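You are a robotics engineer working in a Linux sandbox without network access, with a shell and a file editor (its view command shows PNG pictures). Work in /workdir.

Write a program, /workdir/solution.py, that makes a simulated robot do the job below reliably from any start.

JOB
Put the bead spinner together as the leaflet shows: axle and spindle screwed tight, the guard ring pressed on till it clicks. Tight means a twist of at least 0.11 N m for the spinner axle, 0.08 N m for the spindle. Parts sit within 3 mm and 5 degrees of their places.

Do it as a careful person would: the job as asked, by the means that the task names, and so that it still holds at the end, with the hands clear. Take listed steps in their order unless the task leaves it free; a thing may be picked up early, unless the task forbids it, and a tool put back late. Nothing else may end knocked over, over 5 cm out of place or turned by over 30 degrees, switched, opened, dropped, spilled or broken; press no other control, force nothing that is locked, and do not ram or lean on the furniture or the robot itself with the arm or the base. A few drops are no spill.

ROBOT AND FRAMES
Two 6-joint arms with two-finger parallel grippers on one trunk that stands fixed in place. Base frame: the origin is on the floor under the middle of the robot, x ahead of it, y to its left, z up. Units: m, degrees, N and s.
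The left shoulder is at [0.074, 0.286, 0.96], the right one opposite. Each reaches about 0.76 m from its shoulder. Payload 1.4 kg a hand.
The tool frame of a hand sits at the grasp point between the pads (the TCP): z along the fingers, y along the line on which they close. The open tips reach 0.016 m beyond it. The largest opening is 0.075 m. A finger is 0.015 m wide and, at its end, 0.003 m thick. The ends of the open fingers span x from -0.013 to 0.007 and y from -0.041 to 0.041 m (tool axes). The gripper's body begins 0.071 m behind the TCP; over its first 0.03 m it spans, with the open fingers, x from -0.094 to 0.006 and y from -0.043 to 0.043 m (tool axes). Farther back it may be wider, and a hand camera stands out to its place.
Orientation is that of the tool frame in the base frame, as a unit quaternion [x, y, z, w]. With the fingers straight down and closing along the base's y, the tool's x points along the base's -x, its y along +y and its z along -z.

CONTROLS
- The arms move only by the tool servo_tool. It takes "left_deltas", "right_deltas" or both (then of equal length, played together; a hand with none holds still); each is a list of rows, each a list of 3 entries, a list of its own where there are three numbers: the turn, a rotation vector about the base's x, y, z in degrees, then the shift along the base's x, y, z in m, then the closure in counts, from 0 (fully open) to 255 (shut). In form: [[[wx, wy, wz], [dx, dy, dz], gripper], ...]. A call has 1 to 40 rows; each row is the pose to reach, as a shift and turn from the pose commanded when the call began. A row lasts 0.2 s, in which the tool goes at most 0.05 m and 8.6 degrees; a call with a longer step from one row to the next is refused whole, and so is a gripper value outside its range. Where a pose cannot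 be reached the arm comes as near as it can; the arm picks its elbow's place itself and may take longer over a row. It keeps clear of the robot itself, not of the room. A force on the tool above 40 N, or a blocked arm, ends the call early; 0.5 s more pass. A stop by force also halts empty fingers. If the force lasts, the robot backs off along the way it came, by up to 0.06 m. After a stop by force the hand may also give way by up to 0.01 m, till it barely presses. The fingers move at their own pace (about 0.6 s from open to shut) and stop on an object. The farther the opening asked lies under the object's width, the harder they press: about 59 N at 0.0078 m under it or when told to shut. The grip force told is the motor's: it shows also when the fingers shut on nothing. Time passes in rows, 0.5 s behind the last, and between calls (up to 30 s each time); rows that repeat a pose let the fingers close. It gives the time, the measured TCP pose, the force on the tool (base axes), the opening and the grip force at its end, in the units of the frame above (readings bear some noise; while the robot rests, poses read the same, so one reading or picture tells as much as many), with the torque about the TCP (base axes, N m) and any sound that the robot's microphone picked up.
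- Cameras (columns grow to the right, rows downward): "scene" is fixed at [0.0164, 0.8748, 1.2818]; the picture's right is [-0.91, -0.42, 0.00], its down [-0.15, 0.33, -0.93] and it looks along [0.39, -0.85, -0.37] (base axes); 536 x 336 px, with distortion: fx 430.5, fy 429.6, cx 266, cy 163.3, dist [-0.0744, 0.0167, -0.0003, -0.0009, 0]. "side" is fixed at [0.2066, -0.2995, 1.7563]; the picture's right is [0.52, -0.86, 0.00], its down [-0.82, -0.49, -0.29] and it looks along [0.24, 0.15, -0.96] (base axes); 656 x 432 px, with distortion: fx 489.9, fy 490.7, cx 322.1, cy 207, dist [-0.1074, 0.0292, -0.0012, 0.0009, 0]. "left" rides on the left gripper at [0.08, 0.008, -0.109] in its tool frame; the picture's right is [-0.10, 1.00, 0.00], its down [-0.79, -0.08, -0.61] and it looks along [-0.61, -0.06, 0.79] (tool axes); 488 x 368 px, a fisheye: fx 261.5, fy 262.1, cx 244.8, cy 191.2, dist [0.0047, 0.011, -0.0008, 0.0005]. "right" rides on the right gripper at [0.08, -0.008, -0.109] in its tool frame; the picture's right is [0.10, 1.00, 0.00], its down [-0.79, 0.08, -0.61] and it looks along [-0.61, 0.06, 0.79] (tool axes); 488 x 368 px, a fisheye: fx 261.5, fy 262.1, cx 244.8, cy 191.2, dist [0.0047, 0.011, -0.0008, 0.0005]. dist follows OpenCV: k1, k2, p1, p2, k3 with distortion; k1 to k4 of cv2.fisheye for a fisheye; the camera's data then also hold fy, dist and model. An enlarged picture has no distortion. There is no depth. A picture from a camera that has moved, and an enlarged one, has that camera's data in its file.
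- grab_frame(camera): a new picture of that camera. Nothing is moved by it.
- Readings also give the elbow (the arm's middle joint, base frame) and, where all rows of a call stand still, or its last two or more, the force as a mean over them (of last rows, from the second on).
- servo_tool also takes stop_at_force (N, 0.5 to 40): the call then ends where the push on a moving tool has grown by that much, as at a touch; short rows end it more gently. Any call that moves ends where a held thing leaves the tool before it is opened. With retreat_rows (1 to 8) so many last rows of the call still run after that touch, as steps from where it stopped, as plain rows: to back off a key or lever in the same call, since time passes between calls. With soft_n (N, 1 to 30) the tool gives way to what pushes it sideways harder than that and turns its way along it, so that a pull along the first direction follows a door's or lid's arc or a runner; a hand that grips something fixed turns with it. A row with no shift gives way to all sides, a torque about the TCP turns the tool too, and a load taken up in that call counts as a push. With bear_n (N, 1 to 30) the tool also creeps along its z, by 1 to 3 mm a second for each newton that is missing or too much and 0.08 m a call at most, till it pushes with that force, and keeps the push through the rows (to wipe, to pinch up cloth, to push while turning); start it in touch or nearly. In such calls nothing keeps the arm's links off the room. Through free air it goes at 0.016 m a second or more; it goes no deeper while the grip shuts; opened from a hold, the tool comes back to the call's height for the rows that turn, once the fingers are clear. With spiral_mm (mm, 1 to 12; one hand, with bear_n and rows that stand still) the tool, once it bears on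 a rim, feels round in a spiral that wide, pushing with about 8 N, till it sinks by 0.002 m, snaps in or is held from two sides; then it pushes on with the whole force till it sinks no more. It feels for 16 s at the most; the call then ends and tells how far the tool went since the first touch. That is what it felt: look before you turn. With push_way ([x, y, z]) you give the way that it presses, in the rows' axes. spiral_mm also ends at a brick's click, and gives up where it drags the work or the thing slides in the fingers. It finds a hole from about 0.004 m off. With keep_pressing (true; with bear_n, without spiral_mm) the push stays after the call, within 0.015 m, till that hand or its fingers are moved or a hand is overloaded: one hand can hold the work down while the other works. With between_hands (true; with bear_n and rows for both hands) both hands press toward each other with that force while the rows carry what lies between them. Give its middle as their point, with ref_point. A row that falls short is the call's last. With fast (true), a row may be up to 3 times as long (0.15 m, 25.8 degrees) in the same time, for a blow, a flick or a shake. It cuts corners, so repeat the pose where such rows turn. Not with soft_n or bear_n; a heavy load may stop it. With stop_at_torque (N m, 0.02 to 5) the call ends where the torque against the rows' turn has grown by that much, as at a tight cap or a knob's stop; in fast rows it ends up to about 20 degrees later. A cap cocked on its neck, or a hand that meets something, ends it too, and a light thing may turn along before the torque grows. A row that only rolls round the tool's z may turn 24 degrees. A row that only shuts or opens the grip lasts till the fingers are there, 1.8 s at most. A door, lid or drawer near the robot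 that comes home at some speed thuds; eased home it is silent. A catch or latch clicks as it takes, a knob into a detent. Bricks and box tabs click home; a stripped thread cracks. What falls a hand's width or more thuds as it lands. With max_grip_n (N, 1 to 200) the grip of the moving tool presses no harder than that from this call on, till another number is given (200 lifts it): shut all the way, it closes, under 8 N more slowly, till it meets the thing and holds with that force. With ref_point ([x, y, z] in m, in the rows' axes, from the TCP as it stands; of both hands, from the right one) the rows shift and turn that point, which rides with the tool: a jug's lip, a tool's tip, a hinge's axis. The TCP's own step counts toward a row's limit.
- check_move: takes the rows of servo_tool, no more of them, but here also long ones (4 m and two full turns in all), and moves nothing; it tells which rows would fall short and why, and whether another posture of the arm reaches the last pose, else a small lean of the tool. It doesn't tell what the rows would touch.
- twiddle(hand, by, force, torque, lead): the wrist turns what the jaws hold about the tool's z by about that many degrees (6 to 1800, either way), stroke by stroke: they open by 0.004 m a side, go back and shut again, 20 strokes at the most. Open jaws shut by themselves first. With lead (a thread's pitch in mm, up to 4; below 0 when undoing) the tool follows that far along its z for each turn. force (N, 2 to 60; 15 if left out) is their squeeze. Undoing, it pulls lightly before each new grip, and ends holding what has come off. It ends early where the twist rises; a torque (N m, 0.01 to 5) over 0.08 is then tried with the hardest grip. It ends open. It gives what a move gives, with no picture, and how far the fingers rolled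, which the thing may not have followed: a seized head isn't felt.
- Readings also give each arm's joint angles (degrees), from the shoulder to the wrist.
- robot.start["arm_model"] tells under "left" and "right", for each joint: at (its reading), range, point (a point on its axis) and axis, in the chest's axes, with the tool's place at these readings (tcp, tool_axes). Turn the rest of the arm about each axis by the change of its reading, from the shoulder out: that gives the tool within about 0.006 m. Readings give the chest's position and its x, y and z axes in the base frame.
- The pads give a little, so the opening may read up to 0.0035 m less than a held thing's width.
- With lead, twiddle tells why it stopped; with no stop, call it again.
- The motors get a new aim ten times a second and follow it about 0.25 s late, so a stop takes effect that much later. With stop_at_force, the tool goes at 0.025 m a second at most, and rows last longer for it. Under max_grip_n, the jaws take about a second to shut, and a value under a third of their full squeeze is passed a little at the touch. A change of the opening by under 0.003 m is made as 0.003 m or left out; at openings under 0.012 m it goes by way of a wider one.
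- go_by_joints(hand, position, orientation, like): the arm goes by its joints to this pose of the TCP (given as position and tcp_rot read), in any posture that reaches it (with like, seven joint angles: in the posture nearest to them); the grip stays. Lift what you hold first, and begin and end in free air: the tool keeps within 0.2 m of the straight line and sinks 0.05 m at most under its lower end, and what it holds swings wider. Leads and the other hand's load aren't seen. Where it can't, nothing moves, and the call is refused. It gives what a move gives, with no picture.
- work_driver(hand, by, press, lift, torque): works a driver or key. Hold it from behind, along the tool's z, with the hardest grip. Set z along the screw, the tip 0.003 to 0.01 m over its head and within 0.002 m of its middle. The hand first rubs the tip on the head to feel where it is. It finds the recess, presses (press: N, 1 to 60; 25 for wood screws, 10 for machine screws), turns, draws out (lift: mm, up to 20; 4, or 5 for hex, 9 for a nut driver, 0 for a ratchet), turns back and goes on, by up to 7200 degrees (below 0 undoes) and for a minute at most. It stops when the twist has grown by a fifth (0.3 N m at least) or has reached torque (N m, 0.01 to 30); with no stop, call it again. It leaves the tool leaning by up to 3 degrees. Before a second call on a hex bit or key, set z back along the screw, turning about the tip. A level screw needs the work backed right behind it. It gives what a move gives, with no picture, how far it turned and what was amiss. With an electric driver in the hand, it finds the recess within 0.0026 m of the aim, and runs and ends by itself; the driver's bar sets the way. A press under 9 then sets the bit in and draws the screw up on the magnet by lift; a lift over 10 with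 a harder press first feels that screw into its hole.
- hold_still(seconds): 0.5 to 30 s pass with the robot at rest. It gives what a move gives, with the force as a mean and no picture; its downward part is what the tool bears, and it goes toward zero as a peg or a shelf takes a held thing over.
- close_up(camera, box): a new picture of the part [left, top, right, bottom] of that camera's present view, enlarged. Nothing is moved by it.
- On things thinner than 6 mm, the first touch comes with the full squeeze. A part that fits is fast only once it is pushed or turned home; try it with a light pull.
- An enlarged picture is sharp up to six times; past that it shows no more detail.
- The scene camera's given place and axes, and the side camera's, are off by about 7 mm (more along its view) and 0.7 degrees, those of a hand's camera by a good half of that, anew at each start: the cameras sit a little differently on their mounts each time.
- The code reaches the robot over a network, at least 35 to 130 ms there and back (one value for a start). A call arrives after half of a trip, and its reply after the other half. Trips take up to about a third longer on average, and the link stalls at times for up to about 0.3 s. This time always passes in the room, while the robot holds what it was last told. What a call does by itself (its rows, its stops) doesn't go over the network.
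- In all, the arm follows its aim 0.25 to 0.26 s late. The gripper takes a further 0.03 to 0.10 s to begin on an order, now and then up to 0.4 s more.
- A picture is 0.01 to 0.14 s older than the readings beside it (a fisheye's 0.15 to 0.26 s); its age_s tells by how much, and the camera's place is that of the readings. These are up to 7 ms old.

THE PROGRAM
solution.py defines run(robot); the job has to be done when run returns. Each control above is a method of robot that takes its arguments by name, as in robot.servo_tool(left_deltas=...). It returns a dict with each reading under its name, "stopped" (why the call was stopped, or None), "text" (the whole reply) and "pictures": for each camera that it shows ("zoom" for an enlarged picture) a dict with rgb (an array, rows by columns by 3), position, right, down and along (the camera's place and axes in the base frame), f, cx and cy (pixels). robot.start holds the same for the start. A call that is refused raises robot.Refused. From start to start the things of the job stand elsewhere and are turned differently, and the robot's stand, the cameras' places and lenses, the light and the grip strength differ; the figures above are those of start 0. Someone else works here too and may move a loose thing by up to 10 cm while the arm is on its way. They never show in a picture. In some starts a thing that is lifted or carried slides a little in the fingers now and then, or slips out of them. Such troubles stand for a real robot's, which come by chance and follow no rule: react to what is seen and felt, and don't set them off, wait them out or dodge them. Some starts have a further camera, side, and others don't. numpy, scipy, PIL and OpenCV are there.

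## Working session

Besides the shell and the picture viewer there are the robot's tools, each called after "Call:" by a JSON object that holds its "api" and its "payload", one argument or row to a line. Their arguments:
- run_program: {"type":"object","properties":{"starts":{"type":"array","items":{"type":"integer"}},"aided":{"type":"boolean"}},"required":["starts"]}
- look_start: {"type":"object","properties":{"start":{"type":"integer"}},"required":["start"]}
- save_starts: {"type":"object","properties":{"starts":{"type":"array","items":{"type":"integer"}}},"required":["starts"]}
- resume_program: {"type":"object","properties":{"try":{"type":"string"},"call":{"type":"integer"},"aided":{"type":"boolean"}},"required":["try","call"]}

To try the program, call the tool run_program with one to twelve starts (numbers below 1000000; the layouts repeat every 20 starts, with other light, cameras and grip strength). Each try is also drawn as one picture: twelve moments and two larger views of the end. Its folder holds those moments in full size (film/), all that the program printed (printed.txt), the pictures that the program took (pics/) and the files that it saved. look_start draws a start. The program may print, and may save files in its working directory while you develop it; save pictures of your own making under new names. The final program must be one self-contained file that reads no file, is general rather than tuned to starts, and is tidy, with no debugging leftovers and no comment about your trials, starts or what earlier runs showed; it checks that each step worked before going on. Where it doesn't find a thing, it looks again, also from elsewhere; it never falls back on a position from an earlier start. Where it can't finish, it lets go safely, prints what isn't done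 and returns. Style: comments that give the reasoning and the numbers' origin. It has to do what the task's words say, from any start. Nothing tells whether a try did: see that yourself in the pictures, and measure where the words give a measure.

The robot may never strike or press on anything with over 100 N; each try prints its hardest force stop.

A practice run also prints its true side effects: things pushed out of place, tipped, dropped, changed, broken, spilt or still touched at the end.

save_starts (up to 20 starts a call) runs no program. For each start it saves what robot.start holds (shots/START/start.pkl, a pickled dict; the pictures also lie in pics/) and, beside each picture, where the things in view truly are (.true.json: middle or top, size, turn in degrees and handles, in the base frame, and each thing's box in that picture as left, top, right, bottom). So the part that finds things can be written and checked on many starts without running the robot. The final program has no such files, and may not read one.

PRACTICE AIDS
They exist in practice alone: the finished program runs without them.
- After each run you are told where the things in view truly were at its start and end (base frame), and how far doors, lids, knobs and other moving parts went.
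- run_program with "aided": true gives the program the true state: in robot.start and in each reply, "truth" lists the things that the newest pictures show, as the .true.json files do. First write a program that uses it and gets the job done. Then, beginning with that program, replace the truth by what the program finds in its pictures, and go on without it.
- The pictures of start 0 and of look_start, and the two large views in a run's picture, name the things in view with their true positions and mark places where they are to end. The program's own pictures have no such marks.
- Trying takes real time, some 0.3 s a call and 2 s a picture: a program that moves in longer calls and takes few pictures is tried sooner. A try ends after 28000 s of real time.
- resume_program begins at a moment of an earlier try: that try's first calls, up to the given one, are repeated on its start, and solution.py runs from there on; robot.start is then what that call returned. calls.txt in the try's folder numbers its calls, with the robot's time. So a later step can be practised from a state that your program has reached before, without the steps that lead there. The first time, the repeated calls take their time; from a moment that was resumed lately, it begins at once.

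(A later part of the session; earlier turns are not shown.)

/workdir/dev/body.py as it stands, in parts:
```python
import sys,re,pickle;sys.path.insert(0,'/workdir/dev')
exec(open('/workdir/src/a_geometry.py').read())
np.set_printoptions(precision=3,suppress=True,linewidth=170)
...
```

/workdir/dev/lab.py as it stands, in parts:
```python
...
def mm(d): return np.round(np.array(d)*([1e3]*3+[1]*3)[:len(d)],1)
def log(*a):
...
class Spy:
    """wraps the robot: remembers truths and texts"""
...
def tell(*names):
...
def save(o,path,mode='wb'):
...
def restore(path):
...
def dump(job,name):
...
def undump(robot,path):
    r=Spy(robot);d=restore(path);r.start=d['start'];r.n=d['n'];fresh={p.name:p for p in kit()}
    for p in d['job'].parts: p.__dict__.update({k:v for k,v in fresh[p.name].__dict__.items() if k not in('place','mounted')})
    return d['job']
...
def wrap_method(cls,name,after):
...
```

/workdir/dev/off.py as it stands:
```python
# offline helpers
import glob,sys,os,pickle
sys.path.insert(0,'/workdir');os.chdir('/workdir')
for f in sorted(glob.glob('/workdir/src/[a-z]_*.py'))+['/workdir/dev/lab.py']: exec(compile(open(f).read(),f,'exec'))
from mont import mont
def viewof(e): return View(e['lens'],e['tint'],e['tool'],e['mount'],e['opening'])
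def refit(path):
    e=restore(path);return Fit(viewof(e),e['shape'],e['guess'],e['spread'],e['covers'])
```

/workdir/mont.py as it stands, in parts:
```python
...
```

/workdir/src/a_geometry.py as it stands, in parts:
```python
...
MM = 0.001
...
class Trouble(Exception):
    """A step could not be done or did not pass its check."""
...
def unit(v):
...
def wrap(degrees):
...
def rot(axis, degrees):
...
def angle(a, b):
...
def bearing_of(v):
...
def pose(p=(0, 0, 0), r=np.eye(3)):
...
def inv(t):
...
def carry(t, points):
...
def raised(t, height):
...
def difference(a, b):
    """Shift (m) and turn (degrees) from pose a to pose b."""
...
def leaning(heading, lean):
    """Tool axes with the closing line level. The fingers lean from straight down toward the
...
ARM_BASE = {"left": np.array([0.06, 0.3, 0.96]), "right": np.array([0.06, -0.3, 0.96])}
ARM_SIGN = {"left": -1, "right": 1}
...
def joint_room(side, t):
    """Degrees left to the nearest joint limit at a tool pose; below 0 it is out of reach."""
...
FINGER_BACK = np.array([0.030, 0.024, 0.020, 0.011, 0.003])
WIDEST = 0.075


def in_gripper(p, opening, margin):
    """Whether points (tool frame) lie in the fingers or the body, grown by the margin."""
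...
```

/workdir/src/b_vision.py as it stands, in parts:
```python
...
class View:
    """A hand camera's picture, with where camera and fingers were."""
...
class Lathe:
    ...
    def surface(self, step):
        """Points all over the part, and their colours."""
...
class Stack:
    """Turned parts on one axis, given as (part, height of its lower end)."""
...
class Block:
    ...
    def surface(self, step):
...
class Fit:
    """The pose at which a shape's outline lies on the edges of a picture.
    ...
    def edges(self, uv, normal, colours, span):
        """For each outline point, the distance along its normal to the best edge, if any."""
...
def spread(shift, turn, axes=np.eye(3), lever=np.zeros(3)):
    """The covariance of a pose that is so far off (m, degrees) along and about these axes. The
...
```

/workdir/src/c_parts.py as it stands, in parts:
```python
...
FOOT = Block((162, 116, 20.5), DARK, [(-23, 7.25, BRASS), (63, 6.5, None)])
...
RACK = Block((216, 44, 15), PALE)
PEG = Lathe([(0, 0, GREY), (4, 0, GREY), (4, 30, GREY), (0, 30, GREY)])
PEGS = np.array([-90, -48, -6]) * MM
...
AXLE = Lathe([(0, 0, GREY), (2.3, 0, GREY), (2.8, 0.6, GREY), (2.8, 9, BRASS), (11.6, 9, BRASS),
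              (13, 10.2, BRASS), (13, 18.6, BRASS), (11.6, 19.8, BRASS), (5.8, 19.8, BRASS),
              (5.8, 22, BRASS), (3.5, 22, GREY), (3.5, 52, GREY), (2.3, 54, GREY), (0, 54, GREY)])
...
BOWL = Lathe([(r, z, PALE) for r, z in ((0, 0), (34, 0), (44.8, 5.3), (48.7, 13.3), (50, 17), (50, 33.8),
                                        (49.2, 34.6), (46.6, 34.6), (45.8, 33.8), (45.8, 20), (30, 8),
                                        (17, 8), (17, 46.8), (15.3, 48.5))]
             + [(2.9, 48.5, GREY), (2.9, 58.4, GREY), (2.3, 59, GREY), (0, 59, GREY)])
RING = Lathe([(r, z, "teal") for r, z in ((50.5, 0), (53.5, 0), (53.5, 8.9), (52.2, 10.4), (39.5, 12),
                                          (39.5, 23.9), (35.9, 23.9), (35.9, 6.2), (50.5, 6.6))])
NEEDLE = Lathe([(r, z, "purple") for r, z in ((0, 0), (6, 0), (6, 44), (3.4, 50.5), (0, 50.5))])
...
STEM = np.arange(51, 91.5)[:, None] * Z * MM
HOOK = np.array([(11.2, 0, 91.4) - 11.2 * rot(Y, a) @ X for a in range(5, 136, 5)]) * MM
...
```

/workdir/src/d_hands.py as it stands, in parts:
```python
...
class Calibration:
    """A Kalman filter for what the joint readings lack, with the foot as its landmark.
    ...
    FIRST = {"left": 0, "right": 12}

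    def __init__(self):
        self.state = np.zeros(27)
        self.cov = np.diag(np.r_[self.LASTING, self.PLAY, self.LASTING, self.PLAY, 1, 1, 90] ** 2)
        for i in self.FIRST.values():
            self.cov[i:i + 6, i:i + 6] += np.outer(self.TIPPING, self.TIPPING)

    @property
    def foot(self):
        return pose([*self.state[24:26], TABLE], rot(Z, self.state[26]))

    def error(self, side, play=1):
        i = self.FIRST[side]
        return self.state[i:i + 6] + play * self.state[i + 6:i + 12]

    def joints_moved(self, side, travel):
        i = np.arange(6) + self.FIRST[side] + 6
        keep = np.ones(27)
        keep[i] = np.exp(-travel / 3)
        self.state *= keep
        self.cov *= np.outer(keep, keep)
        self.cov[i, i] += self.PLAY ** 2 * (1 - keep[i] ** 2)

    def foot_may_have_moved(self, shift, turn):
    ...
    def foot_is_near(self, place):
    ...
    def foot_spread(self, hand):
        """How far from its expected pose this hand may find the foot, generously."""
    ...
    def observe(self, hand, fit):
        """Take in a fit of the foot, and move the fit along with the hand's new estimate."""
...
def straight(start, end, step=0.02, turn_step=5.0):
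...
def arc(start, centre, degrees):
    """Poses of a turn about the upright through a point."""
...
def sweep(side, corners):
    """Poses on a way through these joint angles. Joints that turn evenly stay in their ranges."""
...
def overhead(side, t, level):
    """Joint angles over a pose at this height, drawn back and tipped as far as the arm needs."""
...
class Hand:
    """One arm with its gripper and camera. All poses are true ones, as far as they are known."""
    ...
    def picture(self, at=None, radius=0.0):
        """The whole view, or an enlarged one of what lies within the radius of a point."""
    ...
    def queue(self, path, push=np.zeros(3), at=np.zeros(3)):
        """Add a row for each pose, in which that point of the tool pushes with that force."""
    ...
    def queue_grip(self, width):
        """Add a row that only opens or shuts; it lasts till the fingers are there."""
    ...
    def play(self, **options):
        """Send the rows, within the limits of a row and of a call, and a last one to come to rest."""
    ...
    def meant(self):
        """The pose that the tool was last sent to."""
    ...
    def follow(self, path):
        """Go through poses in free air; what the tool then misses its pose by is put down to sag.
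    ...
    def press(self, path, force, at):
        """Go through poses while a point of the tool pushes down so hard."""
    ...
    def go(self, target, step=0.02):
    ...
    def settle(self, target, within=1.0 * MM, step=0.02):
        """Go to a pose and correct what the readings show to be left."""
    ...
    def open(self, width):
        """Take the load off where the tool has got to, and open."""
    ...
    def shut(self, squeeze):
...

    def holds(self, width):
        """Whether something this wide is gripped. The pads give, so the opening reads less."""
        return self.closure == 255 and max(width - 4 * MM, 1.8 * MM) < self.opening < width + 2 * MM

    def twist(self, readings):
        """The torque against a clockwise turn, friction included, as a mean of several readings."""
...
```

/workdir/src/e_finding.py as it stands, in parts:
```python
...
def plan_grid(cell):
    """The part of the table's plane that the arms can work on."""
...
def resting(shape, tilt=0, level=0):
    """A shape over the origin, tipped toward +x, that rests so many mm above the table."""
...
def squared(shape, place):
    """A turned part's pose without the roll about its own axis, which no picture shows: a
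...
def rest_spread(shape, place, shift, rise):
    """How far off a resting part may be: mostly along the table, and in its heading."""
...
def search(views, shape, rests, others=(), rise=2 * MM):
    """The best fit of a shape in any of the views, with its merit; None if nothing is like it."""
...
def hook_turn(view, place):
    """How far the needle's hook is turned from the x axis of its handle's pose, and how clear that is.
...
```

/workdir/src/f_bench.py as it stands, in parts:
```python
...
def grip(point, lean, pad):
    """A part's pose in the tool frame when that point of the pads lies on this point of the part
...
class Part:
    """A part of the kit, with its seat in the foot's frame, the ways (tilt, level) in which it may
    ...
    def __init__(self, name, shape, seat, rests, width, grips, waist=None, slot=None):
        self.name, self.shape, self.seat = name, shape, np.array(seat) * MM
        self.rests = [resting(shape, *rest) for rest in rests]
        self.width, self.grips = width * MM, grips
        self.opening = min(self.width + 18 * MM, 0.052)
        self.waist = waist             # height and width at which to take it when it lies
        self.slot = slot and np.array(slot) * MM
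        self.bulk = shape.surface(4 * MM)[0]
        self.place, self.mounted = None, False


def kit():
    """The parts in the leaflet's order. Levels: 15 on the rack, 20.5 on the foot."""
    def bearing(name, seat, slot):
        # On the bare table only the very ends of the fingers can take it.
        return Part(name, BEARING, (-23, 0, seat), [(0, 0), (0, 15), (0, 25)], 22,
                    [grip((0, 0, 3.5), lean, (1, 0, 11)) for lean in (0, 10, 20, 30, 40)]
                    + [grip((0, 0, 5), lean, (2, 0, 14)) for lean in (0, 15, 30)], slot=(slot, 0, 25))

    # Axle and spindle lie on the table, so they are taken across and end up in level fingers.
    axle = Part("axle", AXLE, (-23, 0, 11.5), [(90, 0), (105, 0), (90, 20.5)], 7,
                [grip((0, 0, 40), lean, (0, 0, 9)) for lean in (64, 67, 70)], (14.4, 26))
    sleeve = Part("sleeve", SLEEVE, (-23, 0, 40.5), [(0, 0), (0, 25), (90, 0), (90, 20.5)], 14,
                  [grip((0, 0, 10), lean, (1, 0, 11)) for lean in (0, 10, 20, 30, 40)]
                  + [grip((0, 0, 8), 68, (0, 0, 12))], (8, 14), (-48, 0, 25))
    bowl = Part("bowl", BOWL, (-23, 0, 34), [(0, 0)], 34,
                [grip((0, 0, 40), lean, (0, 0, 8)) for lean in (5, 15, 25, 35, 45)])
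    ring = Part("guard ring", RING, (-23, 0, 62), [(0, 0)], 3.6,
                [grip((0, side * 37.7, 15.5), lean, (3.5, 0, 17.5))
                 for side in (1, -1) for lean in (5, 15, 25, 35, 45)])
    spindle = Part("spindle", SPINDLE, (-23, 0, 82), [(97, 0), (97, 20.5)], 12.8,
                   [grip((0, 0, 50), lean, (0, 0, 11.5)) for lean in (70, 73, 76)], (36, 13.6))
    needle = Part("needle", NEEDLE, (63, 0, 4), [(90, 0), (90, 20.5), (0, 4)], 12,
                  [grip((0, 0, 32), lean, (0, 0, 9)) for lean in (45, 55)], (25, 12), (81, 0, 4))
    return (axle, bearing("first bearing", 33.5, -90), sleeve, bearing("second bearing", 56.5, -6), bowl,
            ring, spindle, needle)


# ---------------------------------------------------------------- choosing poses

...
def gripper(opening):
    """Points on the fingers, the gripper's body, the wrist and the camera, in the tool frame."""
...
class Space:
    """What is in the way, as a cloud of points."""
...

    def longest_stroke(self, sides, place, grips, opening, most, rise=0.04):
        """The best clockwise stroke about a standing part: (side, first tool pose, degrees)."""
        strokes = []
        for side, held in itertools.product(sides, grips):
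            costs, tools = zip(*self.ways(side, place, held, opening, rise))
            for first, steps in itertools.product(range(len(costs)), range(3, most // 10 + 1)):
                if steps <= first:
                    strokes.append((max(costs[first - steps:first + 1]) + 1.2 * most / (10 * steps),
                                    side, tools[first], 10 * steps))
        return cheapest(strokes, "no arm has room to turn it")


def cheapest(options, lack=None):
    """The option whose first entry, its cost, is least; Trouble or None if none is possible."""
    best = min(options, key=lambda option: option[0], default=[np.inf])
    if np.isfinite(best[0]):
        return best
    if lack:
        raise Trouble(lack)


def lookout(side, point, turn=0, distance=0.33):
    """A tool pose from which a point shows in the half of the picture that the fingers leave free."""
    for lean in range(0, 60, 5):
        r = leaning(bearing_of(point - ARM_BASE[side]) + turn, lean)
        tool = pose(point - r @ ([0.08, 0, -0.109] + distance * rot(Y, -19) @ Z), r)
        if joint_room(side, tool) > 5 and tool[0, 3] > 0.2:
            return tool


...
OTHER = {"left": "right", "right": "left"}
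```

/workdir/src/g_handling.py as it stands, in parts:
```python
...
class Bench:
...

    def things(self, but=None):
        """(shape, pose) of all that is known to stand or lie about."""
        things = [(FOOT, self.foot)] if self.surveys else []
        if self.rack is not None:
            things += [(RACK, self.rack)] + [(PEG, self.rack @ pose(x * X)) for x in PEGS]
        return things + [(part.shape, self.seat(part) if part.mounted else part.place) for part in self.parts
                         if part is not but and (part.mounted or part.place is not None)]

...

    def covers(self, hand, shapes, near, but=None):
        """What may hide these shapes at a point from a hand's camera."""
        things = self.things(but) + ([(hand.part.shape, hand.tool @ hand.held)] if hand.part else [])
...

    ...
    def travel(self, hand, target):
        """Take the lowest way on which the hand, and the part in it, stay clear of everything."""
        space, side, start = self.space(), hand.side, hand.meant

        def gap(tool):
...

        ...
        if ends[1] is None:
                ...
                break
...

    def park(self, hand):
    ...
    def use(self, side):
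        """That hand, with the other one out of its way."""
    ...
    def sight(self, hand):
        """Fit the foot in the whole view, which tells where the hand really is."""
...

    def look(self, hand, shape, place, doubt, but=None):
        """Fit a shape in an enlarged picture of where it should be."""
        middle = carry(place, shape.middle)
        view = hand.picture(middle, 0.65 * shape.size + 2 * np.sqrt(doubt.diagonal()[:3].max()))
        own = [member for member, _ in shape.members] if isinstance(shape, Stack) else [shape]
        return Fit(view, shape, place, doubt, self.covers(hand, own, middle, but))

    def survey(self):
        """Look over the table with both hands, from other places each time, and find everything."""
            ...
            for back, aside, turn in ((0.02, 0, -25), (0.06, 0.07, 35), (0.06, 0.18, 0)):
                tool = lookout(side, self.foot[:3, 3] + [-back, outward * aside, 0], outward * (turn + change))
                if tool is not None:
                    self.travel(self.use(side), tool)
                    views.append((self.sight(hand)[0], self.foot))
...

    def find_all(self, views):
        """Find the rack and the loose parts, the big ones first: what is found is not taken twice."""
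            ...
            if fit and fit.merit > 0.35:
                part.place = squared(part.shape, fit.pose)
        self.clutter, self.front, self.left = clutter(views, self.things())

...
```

```bash
cd /workdir; python - <<'E'
p='/workdir/src/f_bench.py';s=open(p).read()
s=s.replace('''        self.bulk = shape.surface(4 * MM)[0]
        self.place, self.mounted = None, False
''','''        self.bulk, self.standoff = shape.surface(4 * MM)[0], 0.055
        self.place = None              # its pose while it is loose and in no hand, if that is known
        self.mounted, self.proud, self.fast = False, 0.0, False
''')
a=s.index('    needle = Part(');b=s.index('    return (axle,')
s=s[:a]+'''    needle = Part("needle", NEEDLE, (63, 0, 4), [(90, 0), (90, 20.5), (0, 4)], 12,
                  [grip((0, 0, 38), lean, (0, 0, 11)) for lean in (15, 30, 45, 55)]
                  + [grip((0, 0, 38), 57, (-2, 0, 13.5))], (25, 12), (81, 0, 4))
    # The fingers must pass the hook, whichever way it points.
    needle.bulk = np.vstack([needle.bulk, STEM] + [HOOK[::4] @ rot(Z, a) for a in range(0, 360, 20)])
    needle.opening, needle.standoff = 0.056, 0.085
'''+s[b:]
s=s.replace('''def lookout(side, point, turn=0, distance=0.33):
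    """A tool pose from which a point shows in the half of the picture that the fingers leave free."""
    for lean in range(0, 60, 5):
        r = leaning(bearing_of(point - ARM_BASE[side]) + turn, lean)
        tool = pose(point - r @ ([0.08, 0, -0.109] + distance * rot(Y, -19) @ Z), r)
        if joint_room(side, tool) > 5 and tool[0, 3] > 0.2:
            return tool
''','''def lookouts(side, point, turn, distance):
    """Tool poses from which a point shows in the half of the picture that the fingers leave free,
    the steepest first."""
    axes = [leaning(bearing_of(point - ARM_BASE[side]) + turn, lean) for lean in range(0, 60, 5)]
    tools = [pose(point - r @ ([0.08, 0, -0.109] + distance * rot(Y, -19) @ Z), r) for r in axes]
    return [tool for tool in tools if joint_room(side, tool) > 5 and tool[0, 3] > 0.2]
''')
open(p,'w').write(s)

p='/workdir/src/g_handling.py';s=open(p).read()
s=s.replace('''                tool = lookout(side, self.foot[:3, 3] + [-back, outward * aside, 0], outward * (turn + change))
                if tool is not None:
''','''                point = self.foot[:3, 3] + [-back, outward * aside, 0]
                for tool in lookouts(side, point, outward * (turn + change), 0.33)[:1]:
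''')
a=s.index('    def things(self');b=s.index('    def covers(')
s=s[:a]+'''    def place(self, part):
        return raised(self.seat(part), part.proud) if part.mounted else part.place

    def fixtures(self):
        foot = [(FOOT, self.foot)] if self.surveys else []
        if self.rack is None:
            return foot
        return foot + [(RACK, self.rack)] + [(PEG, self.rack @ pose(x * X)) for x in PEGS]

    def placed(self, but):
        return [part for part in self.parts if part is not but and self.place(part) is not None]

    def things(self, but=None):
        """(shape, pose) of all that is known to stand or lie about."""
        return self.fixtures() + [(part.shape, self.place(part)) for part in self.placed(but)]

    def space(self, but=None, more=()):
        return Space([self.clutter, *more]
                     + [carry(place, shape.surface(4 * MM)[0]) for shape, place in self.fixtures()]
                     + [carry(self.place(part), part.bulk) for part in self.placed(but)])

'''+s[b:]
s=s.replace('''        space, side, start = self.space(), hand.side, hand.meant
''','''        side, start, other = hand.side, hand.meant, self.hands[OTHER[hand.side]]
        space = self.space(more=[carry(other.tool, gripper(round(other.opening, 3)))])
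''')
s=s.replace('''    def look(self, hand, shape, place, doubt, but=None):
        """Fit a shape in an enlarged picture of where it should be."""
        middle = carry(place, shape.middle)
        view = hand.picture(middle, 0.65 * shape.size + 2 * np.sqrt(doubt.diagonal()[:3].max()))
''','''    def look(self, hand, shape, place, doubt, but=None, detail=None):
        """Fit a shape in an enlarged picture of where it should be, or of one point of it."""
        middle = carry(place, shape.middle) if detail is None else detail
        size = 0.65 * shape.size if detail is None else 0.05
        view = hand.picture(middle, size + 2 * np.sqrt(doubt.diagonal()[:3].max()))
''')
s+='''
    # -- taking

    def approach(self, side, part, tool, opening):
        """Come down to a pose at a part, looking at it on the way. Gives the hand and the part's pose."""
        hand, place = self.use(side), self.place(part)
        relative = inv(place) @ tool
        hand.open(opening)
        self.travel(hand, raised(tool, part.standoff))
        return hand, self.home_in(hand, part, place, relative)

    def home_in(self, hand, part, place, relative):
        for height, doubt in ((part.standoff, 7 * MM), (0.02, 3 * MM)):
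            hand.settle(raised(place @ relative, height), 2 * MM)
            fit = self.look(hand, part.shape, place, rest_spread(part.shape, place, doubt, doubt / 2.5), part)
            if fit.support < 0.25 or np.linalg.norm((fit.pose - place)[:3, 3]) > 3 * doubt:
                self.lose(part)
            place = squared(part.shape, fit.pose)
        hand.settle(place @ relative, 1.2 * MM, 6 * MM)
        return place

    @staticmethod
    def lose(part):
        part.place, part.mounted = None, part.mounted and part.fast
        raise Trouble(f"the {part.name} is not where it should be")

    def take(self, part, side, tool, held, width):
        hand, _ = self.approach(side, part, tool, min(max(part.opening, width + 18 * MM), 0.056))
        hand.shut(30)
        part.place, part.mounted = None, False
        if not hand.holds(width):
            raise Trouble(f"the fingers missed the {part.name}")
        hand.part, hand.held = part, held
        hand.go(raised(hand.tool, 0.035), 6 * MM)
        return hand

    def check_grip(self, hand):
        """See how the part sits in the fingers now. It may have slid, or swung between the pads."""
        part, fits = hand.part, []
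        for slide, sway in ((2 * MM, 4), (6 * MM, 20)):
            if hand.is_holding and not any(fit.support > 0.65 for fit in fits):
                place = hand.tool @ hand.held
                doubt = spread([slide, 0.7 * MM, slide], [1.5, sway, 1.5], hand.tool[:3, :3],
                               place[:3, 3] - carry(hand.tool, PAD))
                fits.append(self.look(hand, part.shape, place, doubt))
        best = max(fits, key=lambda fit: fit.support, default=None)
        if best is None or best.support < 0.35:
            raise Trouble(f"the {part.name} is not as it should be in the fingers")
        hand.held = inv(best.view.tool) @ best.pose

    def let_go(self, hand, opening, height):
        hand.open(opening)
        hand.part = None
        hand.go(raised(hand.tool, height), 0.012)

    def ways_to_fetch(self, part):
        """A function that gives the cheapest (cost, side, tool pose, grip) in which to take the part
        from a place so that it can be put in, or None."""
        space, seat = self.space(part), raised(self.seat(part), 5 * MM)
        ends = [(cheapest(space.ways(side, seat, held, part.opening, 0.08)), side, held)
                for side in self.hands for held in part.grips]

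        def way(place):
            turns = range(-180, 180, 10) if place[2, 2] > 0.9 else (-10, 0, 10)
            return cheapest([(cost + end[0], side, tool, held) for end, side, held in ends if end
                             for cost, tool in space.ways(side, place, held, part.opening, part.standoff, turns)])

        return way

    def fetch(self, part):
        """Take a loose part. If it lies so that it could not be put in from there, lay it anew first."""
        for _ in range(3):
            way = self.ways_to_fetch(part)
            best = way(part.place)
            if best and (best[0] < 2.5 or part.place[2, 2] > 0.9):
                return self.take(part, *best[1:], part.width)
            self.lay_anew(part, lambda place: (way(place) or [np.inf])[0], best)
        raise Trouble(f"no arm can take the {part.name} as it has to be put in")

    # -- laying down

    def free_places(self, part, near):
        """Ways for a part to rest on the table, well clear of all else and of the edges."""
        spots = plan_grid(0.02).reshape(-1, 3)
        room = self.space(part).tree.query(spots + 0.01 * Z)[0] - part.shape.size / 2
        free = ((room > 8 * MM) & (spots[:, 0] > max(0.25, self.front + 0.04))
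                & (spots[:, 0] < min(0.48, self.foot[0, 3] + 0.04)) & (spots[:, 1] < self.left - 0.05))
        merit = 6 * np.minimum(room, 0.03) - np.linalg.norm((spots - near)[:, :2], axis=1)
        chosen = []
        for spot in spots[free][np.argsort(-merit[free])]:
            if len(chosen) < 5 and all(np.linalg.norm(spot - other) > 0.05 for other in chosen):
                chosen.append(spot)
        return [pose(spot * [1, 1, 0], rot(Z, heading)) @ part.rests[0]
                for spot in chosen for heading in range(0, 360, 15)]

    def lay_anew(self, part, later, instead=None):
        """Take a lying part by its waist and lay it where the cost of what comes later is least."""
        if part.waist is None or part.place[2, 2] > 0.9:
            raise Trouble(f"no arm has room at the {part.name}")
        space, (height, width) = self.space(part), part.waist
        opening = (width + 18) * MM
        grips = [grip((0, 0, height), lean, (0, 0, 11)) for lean in range(50, 140, 10)]
        takes = [(*way, side, held) for side in self.hands for held in grips
                 for way in space.ways(side, part.place, held, opening, part.standoff, [0]) if np.isfinite(way[0])]
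        options = []
        for place in self.free_places(part, part.place[:3, 3]):
            after = later(place) + 2 * np.linalg.norm((place - part.place)[:3, 3])
            options += [(cost + space.cost(side, place @ inv(held), opening, 0.04) + 2 * after, side, tool, held, place)
                        for cost, tool, side, held in takes if np.isfinite(after)]
        _, side, tool, held, place = cheapest(options, f"no arm has room at the {part.name}")
        self.lay_down(self.take(part, side, tool, held, width * MM), place)

    def lay_down(self, hand, place):
        part = hand.part
        self.travel(hand, raised(place @ inv(hand.held), 0.035))
        tool = place @ inv(hand.held)
        hand.settle(raised(tool, 8 * MM), 2 * MM)
        hand.press(straight(hand.meant, raised(tool, -2 * MM), 3 * MM), 1, PAD)
        self.let_go(hand, min(hand.opening + 20 * MM, WIDEST), part.standoff)
        fit = self.look(hand, part.shape, place, rest_spread(part.shape, place, 5 * MM, 2 * MM))
        if fit.support < 0.35:
            self.lose(part)
        part.place = squared(part.shape, fit.pose)

    def put_aside(self, hand):
        """Lay what the hand holds on a free place of the table."""
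        space = self.space()
        self.lay_down(hand, cheapest(
            [(space.cost(hand.side, place @ inv(hand.held), hand.opening + 20 * MM, hand.part.standoff), place)
             for place in self.free_places(hand.part, hand.tool[:3, 3])], "no place to lay it down")[1])

    # -- putting in

    def put_in(self, hand, turn, mark, mouth, sink, heights):
        """Bring the held part over its seat, turned so, and lower it till it has gone in.

        The mark is what the camera steers by, as (shape, pose on the foot). The part's lower end
        goes in at the mouth, so far above the seat, and has gone in if it sinks so far from there.
        The looks are taken from these heights above the mouth."""
        part, (shape, on_foot) = hand.part, mark
        entry = inv(on_foot) @ pose(part.seat + mouth * Z)

        def over(height, aside=0):
            return pose(carry(place, entry[:3, 3]) + height * Z + aside, turn) @ inv(hand.held)

        place = self.foot @ on_foot
        self.travel(hand, over(heights[0]))
        if self.sight(hand)[1] and np.linalg.norm((self.foot @ on_foot - place)[:3, 3]) > 0.02:
            raise Trouble("the foot has been moved")
        place, ahead = self.foot @ on_foot, unit(-hand.tool[:3, 0] * [1, 1, 0] + hand.tool[:3, 2] * [1, 1, 0])
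        # A picture tells the distance worst, so misses are tried nearer and farther first.
        for along, across in ((0, 0), (1.2, 0), (-1.2, 0), (0, 1.2), (0, -1.2), (2.4, 0), (-2.4, 0)):
            for height in heights:
                self.check_grip(hand)
                hand.settle(over(height))
                fit = self.look(hand, shape, place, spread(2.5 * MM, [0.6, 0.6, 0.5]),
                                detail=carry(place, entry[:3, 3]) if shape is FOOT else None)
                if fit.support < 0.2:
                    raise Trouble(f"the place for the {part.name} is not to be seen")
                place = fit.pose
            heights, aside = heights[-1:], (along * ahead + across * np.cross(Z, ahead)) * MM
            hand.settle(over(2.5 * MM, aside), 0.6 * MM, 0.01)
            hand.press(straight(hand.meant, over(-sink, aside), 2.5 * MM), 1.5, hand.held[:3, 3])
            if (hand.tool @ hand.held - place @ entry)[2, 3] < -0.6 * sink:
                return over
            hand.queue([hand.meant])
            hand.go(over(5 * MM, aside), 3 * MM)
        raise Trouble(f"the {part.name} does not go in")

    def confirm(self, hand, part, proud):
        """See that a part which was let go sits so far above its seat."""
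        part.mounted, part.proud = True, proud
        self.sight(hand)
        place = self.place(part)
        fit = self.look(hand, part.shape, place, spread([2 * MM, 2 * MM, 2.5 * MM], [2, 2, 0.01]), part)
        if fit.support < 0.25 or np.abs((fit.pose - place)[:3, 3]).max() > 4.5 * MM:
            self.lose(part)
'''
open(p,'w').write(s)
p='/workdir/src/d_hands.py';s=open(p).read()
s=s.replace('''    def holds(self, width):
        """Whether something this wide is gripped. The pads give, so the opening reads less."""
        return self.closure == 255 and max(width - 4 * MM, 1.8 * MM) < self.opening < width + 2 * MM
''','''    @property
    def is_holding(self):
        return self.closure == 255 and self.opening > 1.8 * MM       # shut on nothing, it reads 1 mm

    def holds(self, width):
        """Whether something this wide is gripped. The pads give, so the opening reads less."""
        return self.is_holding and width - 4 * MM < self.opening < width + 2 * MM
''')
open(p,'w').write(s)
p='/workdir/src/a_geometry.py';s=open(p).read()
s=s.replace('''WIDEST = 0.075
''','''WIDEST = 0.075
PAD = np.array([0, 0, 0.01])                  # where the pads mostly touch
CORNER = np.array([0.007, 0, 0.0153])         # the lowest point of leaning fingers
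''')
open(p,'w').write(s)
E
cat > src/h_job.py <<'E'


# ---------------------------------------------------------------- the job

class Job(Bench):
    """The leaflet's steps. Each can be called again after a trouble, and goes on from where it is."""

    def __init__(self, robot):
        super().__init__(robot)
        self.robot = robot
        self.axle, *self.stack, self.bowl, self.ring, self.spindle, self.needle = self.parts

    def holder_of(self, part):
        """The hand that has the part; it is looked for and fetched if need be."""
        for hand in self.hands.values():
            if hand.part is part:
                return hand
        self.locate(part)
        return self.fetch(part)

    def locate(self, part):
        for _ in range(2):
            if self.place(part) is None:
                self.survey()
        if self.place(part) is None:
            raise Trouble(f"the {part.name} is not to be seen")

    def mount(self, part, mark, mouth, sink, heights, release, proud, turn=None):
        """Put a part in (lengths in mm, as put_in has them), lower it till it is so far above its
        seat, let go, and see that it rests so proud of the seat."""
        hand = self.holder_of(part)
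        if turn is None:
            self.check_grip(hand)
            ways = self.space().ways(hand.side, raised(self.seat(part), max(release, 5) * MM), hand.held,
                                     part.opening, (mouth + heights[0] - release) * MM)
            turn = (cheapest(ways, f"the hand has no room to put the {part.name} in")[1] @ hand.held)[:3, :3]
        over = self.put_in(hand, turn, mark, mouth * MM, sink * MM, np.array(heights) * MM)
        if mouth - sink > release:
            hand.press(straight(hand.meant, over((release - mouth) * MM), 4 * MM), 1.5, hand.held[:3, 3])
        self.let_go(hand, part.opening, part.standoff)
        self.confirm(hand, part, proud * MM)

    def on_axle(self):
        """What stands on the foot's insert so far, as a mark to steer by."""
        members = [part for part in (self.axle, *self.stack) if part.mounted]
        return Stack([(part.shape, part.seat[2] - self.axle.seat[2]) for part in members]), pose(self.axle.seat)

    def run_down(self, part, height, degrees, squeeze, push):
        """Turn a part down its thread stroke by stroke, holding it at this height (mm)."""
        grips = [grip((0, 0, height), lean, (0, 0, 9)) for lean in (20, 35, 50)]
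        _, side, tool, stroke = self.space(part).longest_stroke(self.hands, self.place(part), grips, 0.028, 130)
        hand, place = self.approach(side, part, tool, 0.028)
        start = hand.meant
        for _ in range(int(np.ceil(degrees / stroke))):
            way = arc(start, place[:3, 3], -stroke)
            hand.queue_grip(0)
            hand.queue(way, -push * Z, PAD)
            hand.queue(way[-1:])
            hand.queue_grip(part.width + 0.012)
            hand.queue(arc(way[-1], place[:3, 3], stroke))
        hand.play(max_grip_n=squeeze)
        self.let_go(hand, 0.028, part.standoff)
        self.confirm(hand, part, 0.0)

    def tighten(self, hand, centre, stroke, step, push, twist, extra, gives=lambda: False):
        """Turn in small steps till the wrist feels this twist, then some steps more. What the
        joints' friction adds to the reading is first found with open fingers."""
        start, opening = hand.meant, hand.opening
        for _ in range(int(600 / stroke)):
            hand.follow(arc(start, centre, -4))
            idle, left = hand.twist(4), None
            hand.shut(60)
            if not hand.is_holding:
                raise Trouble("the fingers missed what is to be tightened")
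            for count in range(int((stroke - 4) / step)):
                hand.press(arc(hand.meant, centre, -step), push, PAD)
                if left is None and (hand.twist(1) - idle > twist - 0.03 and hand.twist(4) - idle > twist
                                     or count % 3 == 2 and gives()):
                    left = extra + 1
                left = left and left - 1
                if left == 0:
                    return
            hand.open(opening)
            hand.follow(arc(hand.meant, centre, wrap(bearing_of(start[:3, 1]) - bearing_of(hand.meant[:3, 1]))))
            hand.go(start)
        raise Trouble("it does not get tight")

    def screw_in_axle(self):
        axle = self.axle
        if not axle.mounted:
            self.mount(axle, (FOOT, pose()), 9, 3.8, (30, 8), 5.2, 5.2)
        if axle.proud:
            # The thread is 4.1 turns long. A light grip slips on the shaft when the collar has landed.
            self.run_down(axle, 37, 1620, 25, 6)
        # The collar gives the leverage, and 14 N on it hold the foot on the table up to 0.35 N m.
        grips = [grip((-2, 0, 12.5), lean, CORNER / MM) for lean in (25, 35, 45)]
        _, side, tool, stroke = self.space(axle).longest_stroke(
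            self.hands, raised(self.seat(axle), 5 * MM), grips, 0.045, 70)
        hand, place = self.approach(side, axle, raised(tool, -5 * MM), 0.045)
        heading = self.foot[:3, 0]

        def foot_turns():
            self.calibration.foot_may_have_moved(1 * MM, 3)
            return self.sight(hand)[1] and angle(self.foot[:3, 0], heading) > 4

        self.tighten(hand, place[:3, 3], stroke, 5, 14, 0.2, 0, foot_turns)
        axle.fast = True
        self.let_go(hand, 0.045, axle.standoff)
        self.calibration.foot_may_have_moved(2 * MM, 2)
        self.confirm(hand, axle, 0.0)

    def slide_on(self, part):
        # It is let go a little above its seat, where the fingertips still clear the collar.
        mouth = (self.axle.seat[2] + AXLE.height - part.seat[2]) / MM
        self.mount(part, self.on_axle(), mouth, 5.5, (30, 8), 4, 0)

    def set_bowl(self):
        # The bowl hides the axle from close by. Its bore meets the upper bearing 30 mm above its seat.
        self.mount(self.bowl, self.on_axle(), 33, 10, (62,), 0, 0)

    def press_ring_on(self):
        ring = self.ring
        if not ring.mounted:
            self.mount(ring, (BOWL, pose(self.bowl.seat)), 6.6, 5.6, (45, 12), 1, 1)
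        # The bowl rocks on its bearings, so both fingertips press at once, across the ring's collar.
        grips = [grip((0, 0, 24 + 4), lean, CORNER / MM) for lean in (15, 25, 35, 45)]
        space = self.space(ring)
        _, side, tool = cheapest([(cost, side, tool) for side in self.hands for held in grips for cost, tool
                                  in space.ways(side, self.place(ring), held, 0.0725, ring.standoff)],
                                 "no arm has room over the guard ring")
        hand, _ = self.approach(side, ring, tool, 0.0725)
        touch = raised(hand.meant, -4 * MM)
        for force in (3, 8, 13, 18, 23, 28, 32):
            hand.press([touch] * 2, force, CORNER)
            ring.fast = ring.fast or "snap" in hand.reply["text"] or "click" in hand.reply["text"]
            if ring.fast or (hand.tool - touch)[2, 3] < -6 * MM:
                break
        hand.queue([touch])
        hand.go(raised(touch, ring.standoff))
        if not ring.fast:
            raise Trouble("the guard ring did not click")
        self.confirm(hand, ring, 0.0)

    def screw_on_spindle(self):
        spindle, ring = self.spindle, self.ring
        if not spindle.mounted:
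            self.mount(spindle, (RING, pose(ring.seat)), 11, 4.5, (40, 10), 6.5, 6)
        if spindle.proud:
            # The thread is 6 turns long. Pressed down, the bowl's bearings drag more than it does.
            self.run_down(spindle, 51, 2500, 40, 9)
        # To tighten it, one hand pinches the ring's collar while the other turns.
        pinches = [grip((4, across * 37.5, 16.5 + 4), lean, CORNER / MM) for across in (1, -1) for lean in (45, 55)]
        grips = [grip((0, 0, 52), lean, (0, 0, 8)) for lean in (50, 62)]
        space, plans = self.space(ring), []
        for side, held in itertools.product(self.hands, pinches):
            for cost, tool in space.ways(side, self.place(ring), held, 0.018, ring.standoff, range(-180, 180, 15)):
                if cost < 3 and 25 < ARM_SIGN[side] * bearing_of(tool[:3, 2]) < 100:
                    beside = self.space(spindle, [carry(tool, gripper(0.018))])
                    turn = beside.longest_stroke([OTHER[side]], self.place(spindle), grips, 0.04, 60,
                                                 spindle.standoff, apart_from=tool)
                    plans += [(cost + turn[0], side, tool, *turn[2:])] if turn else []
        _, side, pinch, tool, stroke = cheapest(plans, "the hands have no room to tighten the spindle")
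        holder, _ = self.approach(side, ring, raised(pinch, -4 * MM), 0.018)
        hand, place = self.approach(OTHER[side], spindle, tool, 0.04, alone=False)
        holder.shut(30)
        if not holder.is_holding:
            raise Trouble("the fingers missed the guard ring")
        # Past 0.16 N m the bowl slips in the ring, so some steps more do the thread no harm.
        self.tighten(hand, place[:3, 3], stroke, 4, 2, 0.11, 3)
        spindle.fast = True
        holder.open(0.018)
        self.let_go(hand, 0.04, spindle.standoff)
        self.confirm(hand, spindle, 0.0)
        self.park(hand)
        holder.go(raised(holder.tool, ring.standoff))

    def see_hook(self):
        """How far the needle's hook is turned from the x axis of its place, seen from well above."""
        needle, space = self.needle, self.space()
        top = carry(self.place(needle), STEM[-1])
        _, side, tool = cheapest([(space.cost(side, tool, WIDEST) + angle(tool[:3, 2], -Z) / 30, side, tool)
                                  for side in self.hands for turn in (-30, 0, 30)
                                  for tool in lookouts(side, top, turn, 0.2)], "the needle is out of sight")
        hand = self.use(side)
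        self.travel(hand, tool)
        if needle.mounted:
            self.sight(hand)
        place = self.place(needle)
        fit = self.look(hand, NEEDLE, place, rest_spread(NEEDLE, place, 6 * MM, 2 * MM) + spread(0, [1.5, 1.5, 0]),
                        needle, carry(place, STEM[15]))
        turn, clearness = hook_turn(fit.view, fit.pose)
        if fit.support < 0.35 or clearness < 2:
            self.lose(needle)
        if not needle.mounted:
            needle.place = place = squared(NEEDLE, fit.pose)
        return bearing_of(place[:3, :3].T @ fit.pose[:3, :3] @ rot(Z, turn) @ X)

    def next_needle_move(self, hook):
        """The first of the moves that end with the needle in the foot and its hook along the foot's y.

        The hook must stay between the fingers or ahead of them, so one grip can't always turn it
        far enough. Gives side, grip, the grip's turn about the needle, whether it goes to the foot,
        and the turn at which it ends. Turns are counted in tens of degrees."""
        needle, space = self.needle, self.space(self.needle)
        places = {True: self.seat(needle)} | ({} if needle.mounted else {False: needle.place})
        moves = []
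        for side, held in itertools.product(self.hands, needle.grips):
            clear = [not in_gripper(carry(held @ pose(r=rot(Z, hook + 10 * k)), HOOK), needle.width, 1.5 * MM).any()
                     for k in range(36)]
            poses = [(cost, in_foot, k) for in_foot, place in places.items() for k, (cost, _) in enumerate(
                space.ways(side, place, held, needle.opening, needle.standoff, range(0, 360, 10))) if cost < 3]
            moves += [(a[0] + b[0] + 1, clear, *a[1:], side, held, *b[1:]) for a in poses for b in poses
                      if b[1] > a[1] or b[1] == a[1] and places[a[1]][2, 2] > 0.9]

        @functools.cache
        def best(in_foot, turned_by, most):
            options = []
            for cost, clear, here, first, side, held, there, last in moves:
                if here == in_foot and clear[(turned_by - first) % 36]:
                    after = (turned_by + last - first) % 36
                    if there and abs(wrap(hook + 10 * after - 90)) <= 5:
                        options.append((cost, side, held, first, there, last + wrap(90 - hook) / 10 - wrap(10 * after) / 10))
                    elif most > 1:
                        options.append((cost + (best(there, after, most - 1) or [np.inf])[0], side, held, first, there, last))
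            return cheapest(options)

        return cheapest([best(needle.mounted, 0, 3) or [np.inf]], "no arm can turn the needle as it has to stand")[1:]

    def stand_needle(self):
        needle = self.needle
        for _ in range(8):
            self.locate(needle)
            hook = self.see_hook()
            if needle.mounted and abs(wrap(hook - 90)) < 2:
                needle.fast = True
                return
            side, held, first, to_foot, last = self.next_needle_move(hook)
            tool = self.place(needle) @ pose(r=rot(Z, 10 * first)) @ inv(held)
            if to_foot and not needle.mounted:
                self.take(needle, side, tool, held, needle.width)
                self.mount(needle, (FOOT, pose()), 16.5, 7, (30, 8), 0, 0, self.foot[:3, :3] @ rot(Z, 10 * last))
            else:
                hand, place = self.approach(side, needle, tool, needle.opening)
                hand.shut(20)
                hand.follow(arc(hand.meant, place[:3, 3], wrap(10 * (last - first))))
                self.let_go(hand, needle.opening, needle.standoff)
        raise Trouble("the needle's hook does not stay as the leaflet shows it")

    def recover(self, keep):
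        """Get the hands out into free air. A part that is still held is kept, or laid on the table."""
        for hand in self.hands.values():
            hand.rows = []
            if hand.part and not hand.is_holding or not hand.part and hand.closure == 255:
                hand.open(min(hand.opening + 0.015, WIDEST))
                hand.part = None
            if hand.tool[2, 3] < 0.9:
                hand.queue([hand.tool])
                hand.follow(sweep(hand.side, [hand.joints, overhead(hand.side, hand.tool, hand.tool[2, 3] + 0.05)]))
            if hand.part and not keep:
                self.put_aside(hand)

    def steps(self):
        first, sleeve, second = self.stack
        return [("find the parts", self.survey), ("screw the axle in", self.screw_in_axle),
                ("slide the first bearing on", lambda: self.slide_on(first)),
                ("slide the sleeve on", lambda: self.slide_on(sleeve)),
                ("slide the second bearing on", lambda: self.slide_on(second)),
                ("set the bowl on", self.set_bowl), ("press the guard ring on", self.press_ring_on),
                ("screw the spindle on", self.screw_on_spindle), ("stand the needle in the foot", self.stand_needle)]

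    def attempt(self, action, *arguments):
        """Whether an action ran without trouble."""
        try:
            action(*arguments)
            return True
        except (Trouble, self.robot.Refused) as trouble:
            print("Trouble:", trouble)
            return False

    def do(self, step):
        for count in range(6):
            if self.attempt(step):
                return True
            self.attempt(self.recover, count % 2 == 0)
        return False


def run(robot):
    job = Job(robot)
    left = job.steps()
    while left and job.do(left[0][1]):
        left.pop(0)
    for hand in job.hands.values():
        job.attempt(job.park, hand)
    print("Not done: " + "; ".join(name for name, _ in left) if left else "The bead spinner is put together.")
E
python - <<'E'
p='/workdir/src/g_handling.py';s=open(p).read()
s=s.replace('''    def approach(self, side, part, tool, opening):
        """Come down to a pose at a part, looking at it on the way. Gives the hand and the part's pose."""
        hand, place = self.use(side), self.place(part)
        relative = inv(place) @ tool
        hand.open(opening)
        self.travel(hand, raised(tool, part.standoff))
        return hand, self.home_in(hand, part, place, relative)

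    def home_in(self, hand, part, place, relative):
        for height''','''    def approach(self, side, part, tool, opening, alone=True):
        """Come down to a pose at a part, looking at it on the way. Gives the hand and the part's pose."""
        hand, place = self.use(side) if alone else self.hands[side], self.place(part)
        relative = inv(place) @ tool
        hand.open(opening)
        self.travel(hand, raised(tool, part.standoff))
        for height''')
s=s.replace('''        hand.settle(place @ relative, 1.2 * MM, 6 * MM)
        return place
''','''        hand.settle(place @ relative, 1.2 * MM, 6 * MM)
        return hand, place
''')
s=s.replace('''            place = squared(part.shape, fit.pose)
        hand.settle(place @ rel''','''            place = pose(fit.pose[:3, 3], place[:3, :3]) if place[2, 2] > 0.9 else squared(part.shape, fit.pose)
        hand.settle(place @ rel''')
s=s.replace('''            if best and (best[0] < 2.5 or part.place[2, 2] > 0.9):
                return self.take(part, *best[1:], part.width)
            self.lay_anew(part, lambda place: (way(place) or [np.inf])[0], best)
''','''            if best:
                return self.take(part, *best[1:], part.width)
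            self.lay_anew(part, lambda place: (way(place) or [np.inf])[0])
''').replace("def lay_anew(self, part, later, instead=None):","def lay_anew(self, part, later):")
open(p,'w').write(s)
p='/workdir/src/f_bench.py';s=open(p).read()
a=s.index('    def longest_stroke');b=s.index('def cheapest')
s=s[:a]+'''    def longest_stroke(self, sides, place, grips, opening, most, rise=0.055, apart_from=None):
        """The best clockwise stroke about a standing part: (cost, side, first tool pose, degrees).
        Another hand's pose may be given; the arms then need 65 degrees between their headings."""
        strokes = []
        for side, held in itertools.product(sides, grips):
            costs, tools = zip(*self.ways(side, pose(place[:3, 3]), held, opening, rise))
            if apart_from is not None:
                costs = [cost if ARM_SIGN[side] * (bearing_of(tool[:3, 2]) - bearing_of(apart_from[:3, 2])) > 65
                         else np.inf for cost, tool in zip(costs, tools)]
            for first, steps in itertools.product(range(len(costs)), range(3, most // 10 + 1)):
                if steps <= first:
                    strokes.append((max(costs[first - steps:first + 1]) + 1.2 * most / (10 * steps),
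                                    side, tools[first], 10 * steps))
        return cheapest(strokes, "no arm has room to turn it" if apart_from is None else None)


'''+s[b:]
open(p,'w').write(s)
E
cat >> dev/lab.py <<'E'
def _plan(s,r,side,part,tool,*a,**k): log('AT',part.name,side,'hd %d lean %d room %d'%(bearing_of(-tool[:3,0]+tool[:3,2]),angle(tool[:3,2],-Z),joint_room(side,tool)),'miss',mm(difference(r[0].tool,r[0].meant))[:3])
wrap_method(Bench,'approach',_plan)
wrap_method(Hand,'shut',lambda s,r,*a:log('shut',s.side,s.opening))
wrap_method(Hand,'twist',lambda s,r,n:log('twist',n,round(r,2),tell('spinner axle' if s.opening>.02 else 'spindle'),tell('spinner foot' if s.opening>.02 else 'spinner bowl')))
def _press(s,r,path,force,at):
    if s.part or np.array_equal(at,CORNER): log('press',force,'short',mm(carry(s.tool,at)-carry(path[-1],at)))
wrap_method(Hand,'press',_press)
TRUE={'axle':'spinner axle','first bearing':'ball bearing','second bearing':'ball bearing','sleeve':'spacer sleeve','bowl':'spinner bowl','guard ring':'guard ring','spindle':'spindle','needle':'beading needle'}
wrap_method(Bench,'confirm',lambda s,r,hand,part,proud:log('CONFIRMED',part.name,tell(TRUE[part.name],'spinner foot')))
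wrap_method(Job,'see_hook',lambda s,r:log('HOOK',round(r,1),'world',round(wrap(r+bearing_of(s.place(s.needle)[:3,0])),1),tell('beading needle','spinner foot')))
wrap_method(Job,'next_needle_move',lambda s,r,h:log('MOVE',r[0],'lean',round(angle(r[1][:3,2],-Z)),r[2:]))
_attempt=Job.attempt
def attempt(s,action,*a):
    def spy(*a):
        try: action(*a)
        except (Trouble,s.robot.Refused) as e: log('TROUBLE',e,[(f.name,f.lineno) for f in traceback.extract_tb(e.__traceback__)][1:]);raise
    return _attempt(s,spy,*a)
Job.attempt=attempt
def drive(job,first=0,last=99,only=None):
    for i,(name,step) in enumerate(job.steps()):
        if first<=i<=last and (only is None or i in only):
            dump(job,str(i));log('STEP',i,name)
            if not job.do(step): print('FAILED',name);break
    dump(job,'end')
    for hand in job.hands.values(): job.attempt(job.park,hand)
E
sed -i "s/if k not in('place','mounted')/if k not in('place','mounted','proud','fast')/" dev/lab.py
cat > dev/z1.py <<'E'
def run(robot): drive(Job(Spy(robot)))
E
cat > dev/t9.py <<'E'
# planner offline on the stored surveys of run 033
exec(open('/workdir/dev/off.py').read())
class FH:
    def __init__(s,side,cal): s.side,s.calibration,s.read,s.part=side,cal,None,None
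    joints=Hand.joints;tool=Hand.tool
def load(run):
    d=pickle.load(open(run+'/survey.pkl','rb'));j=Job.__new__(Job);j.calibration=cal=Calibration();j.hands=H={s:FH(s,cal) for s in('left','right')};V=[];j.parts=kit();j.surveys=2
    j.axle,*j.stack,j.bowl,j.ring,j.spindle,j.needle=j.parts
    for i,e in enumerate(d['views']):
        h=H[e['side']]
        if h.read is not None: cal.joints_moved(h.side,abs(e['read']-h.read))
        h.read=e['read'];v=View(e['lens'],e['tint'],h.tool,e['mount'],e['opening'])
        if i==0: f=search([v],FOOT,[resting(FOOT)],rise=.008);cal.foot_is_near(f.pose)
        f=Fit(v,FOOT,cal.foot,cal.foot_spread(h))
        if f.support>.5: cal.observe(h,f)
        V.append((v,cal.foot))
    for v,F in V: v.tool=cal.foot@inv(F)@v.tool
    j.find_all([v for v,_ in V[1:]]);j.hands={s:None for s in H};return j
for s in sys.argv[1:]:
    t0=time.time();j=load('runs/033_start'+s);save(j,'v/job%s.pkl'%s);print(s,round(time.time()-t0),[p.name for p in j.parts if p.place is None])
E
(python dev/t9.py 0 1 2 3 4 & python dev/t9.py 5 6 7 8 9; wait)
```

```text
0 31 []
1 23 []
2 10 []
3 15 []
4 15 []
5 28 []
6 24 []
7 15 []
8 15 []
9 15 []
```

```bash
cd /workdir; cat > dev/t10.py <<'E'
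exec(open('/workdir/dev/off.py').read())
def hd(tool): return '%d/%d'%(bearing_of(-tool[:3,0]+tool[:3,2]),angle(tool[:3,2],-Z))
for s in sys.argv[1:]:
    j=restore('v/job%s.pkl'%s);out=[];t0=time.time()
    for p in j.parts:
        if p is j.needle:
            try:
                hook=bearing_of(j.rack[:3,0])+200;m=j.next_needle_move(hook);out.append('N %s l%d %s'%(m[0][0],angle(m[1][:3,2],-Z),np.round(m[2:],1)))
            except Trouble as e: out.append('N '+str(e))
            break
        b=j.ways_to_fetch(p)(p.place);out.append('%s %s'%(p.name[:3],'NONE' if b is None else '%s %.1f %s'%(b[1][0],b[0],hd(b[2]))));p.mounted=True
        if p in(j.axle,j.spindle):
            r=j.space(p).longest_stroke(j.hands,j.place(p),[grip((0,0,37 if p is j.axle else 51),l,(0,0,9)) for l in(20,35,50)],.028,130);out[-1]+=' S%s%d %.1f'%(r[1][0],r[3],r[0])
    print(s,' | '.join(out),round(time.time()-t0))
E
(python dev/t10.py 0 1 2 3 4 & python dev/t10.py 5 6 7 8 9; wait)
```

```text
0 axl NONE Sr130 1.3 | fir r 0.9 -39/30 | sle r 0.8 -59/30 | sec r 0.8 -9/30 | bow l 0.2 -39/45 | gua r 0.8 69/35 | spi NONE Sr110 1.5 | N r l45 [1 0 6] 3
1 axl NONE Sr130 1.3 | fir r 0.6 -39/30 | sle r 0.8 -59/30 | sec r 0.5 -29/30 | bow l 0.1 -39/45 | gua r 1.0 29/25 | spi r 0.8 -33/20 Sr130 1.4 | N r l45 [0 0 4] 5
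2 axl NONE Sr130 1.3 | fir r 0.6 9/0 | sle r 0.7 19/10 | sec r 0.5 69/15 | bow l 0.1 19/25 | gua r 0.9 49/25 | spi NONE Sl130 1.2 | N r l45 [1 0 7] 10
3 axl NONE Sr130 1.3 | fir r 0.7 -9/0 | sle r 0.9 89/10 | sec r 0.6 0/15 | bow l 0.1 -49/45 | gua r 0.8 39/25 | spi NONE Sr130 1.2 | N r l30 [1 0 7] 7
4 axl NONE Sr130 1.3 | fir r 0.8 -39/30 | sle r 0.8 0/30 | sec r 0.6 19/30 | bow l 0.2 -19/45 | gua r 0.8 19/35 | spi NONE Sr130 1.3 | N r l45 [1 0 6] 3
5 axl NONE Sr130 1.3 | fir r 0.8 -29/15 | sle r 0.8 0/20 | sec r 0.7 0/30 | bow l 0.1 -49/45 | gua r 0.8 59/25 | spi NONE Sr120 1.3 | N r l55 [30.   1.  18.5] 5
6 axl NONE Sr130 1.3 | fir r 0.7 0/0 | sle r 0.7 -49/10 | sec r 0.6 -69/0 | bow r 0.1 49/25 | gua r 0.9 89/15 | spi NONE Sr130 1.2 | N r l45 [1 0 5] 9
7 axl NONE Sl130 1.3 | fir l 0.7 -29/15 | sle l 0.8 0/20 | sec l 0.6 -39/30 | bow l 0.1 -39/35 | gua l 0.9 -59/25 | spi l 1.4 -125/20 Sl130 1.3 | N r l30 [0 0 3] 6
8 axl NONE Sl120 1.5 | fir l 0.9 -59/30 | sle r 0.8 0/40 | sec r 0.8 9/30 | bow l 0.2 -29/45 | gua l 1.0 19/35 | spi NONE Sl100 1.6 | N r l45 [1 0 4] 3
9 axl NONE Sl130 1.3 | fir l 0.7 -29/15 | sle l 0.8 -39/20 | sec l 0.8 -49/30 | bow l 0.1 29/35 | gua l 0.8 -69/25 | spi NONE Sl130 1.3 | N r l45 [1 0 7] 6
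```

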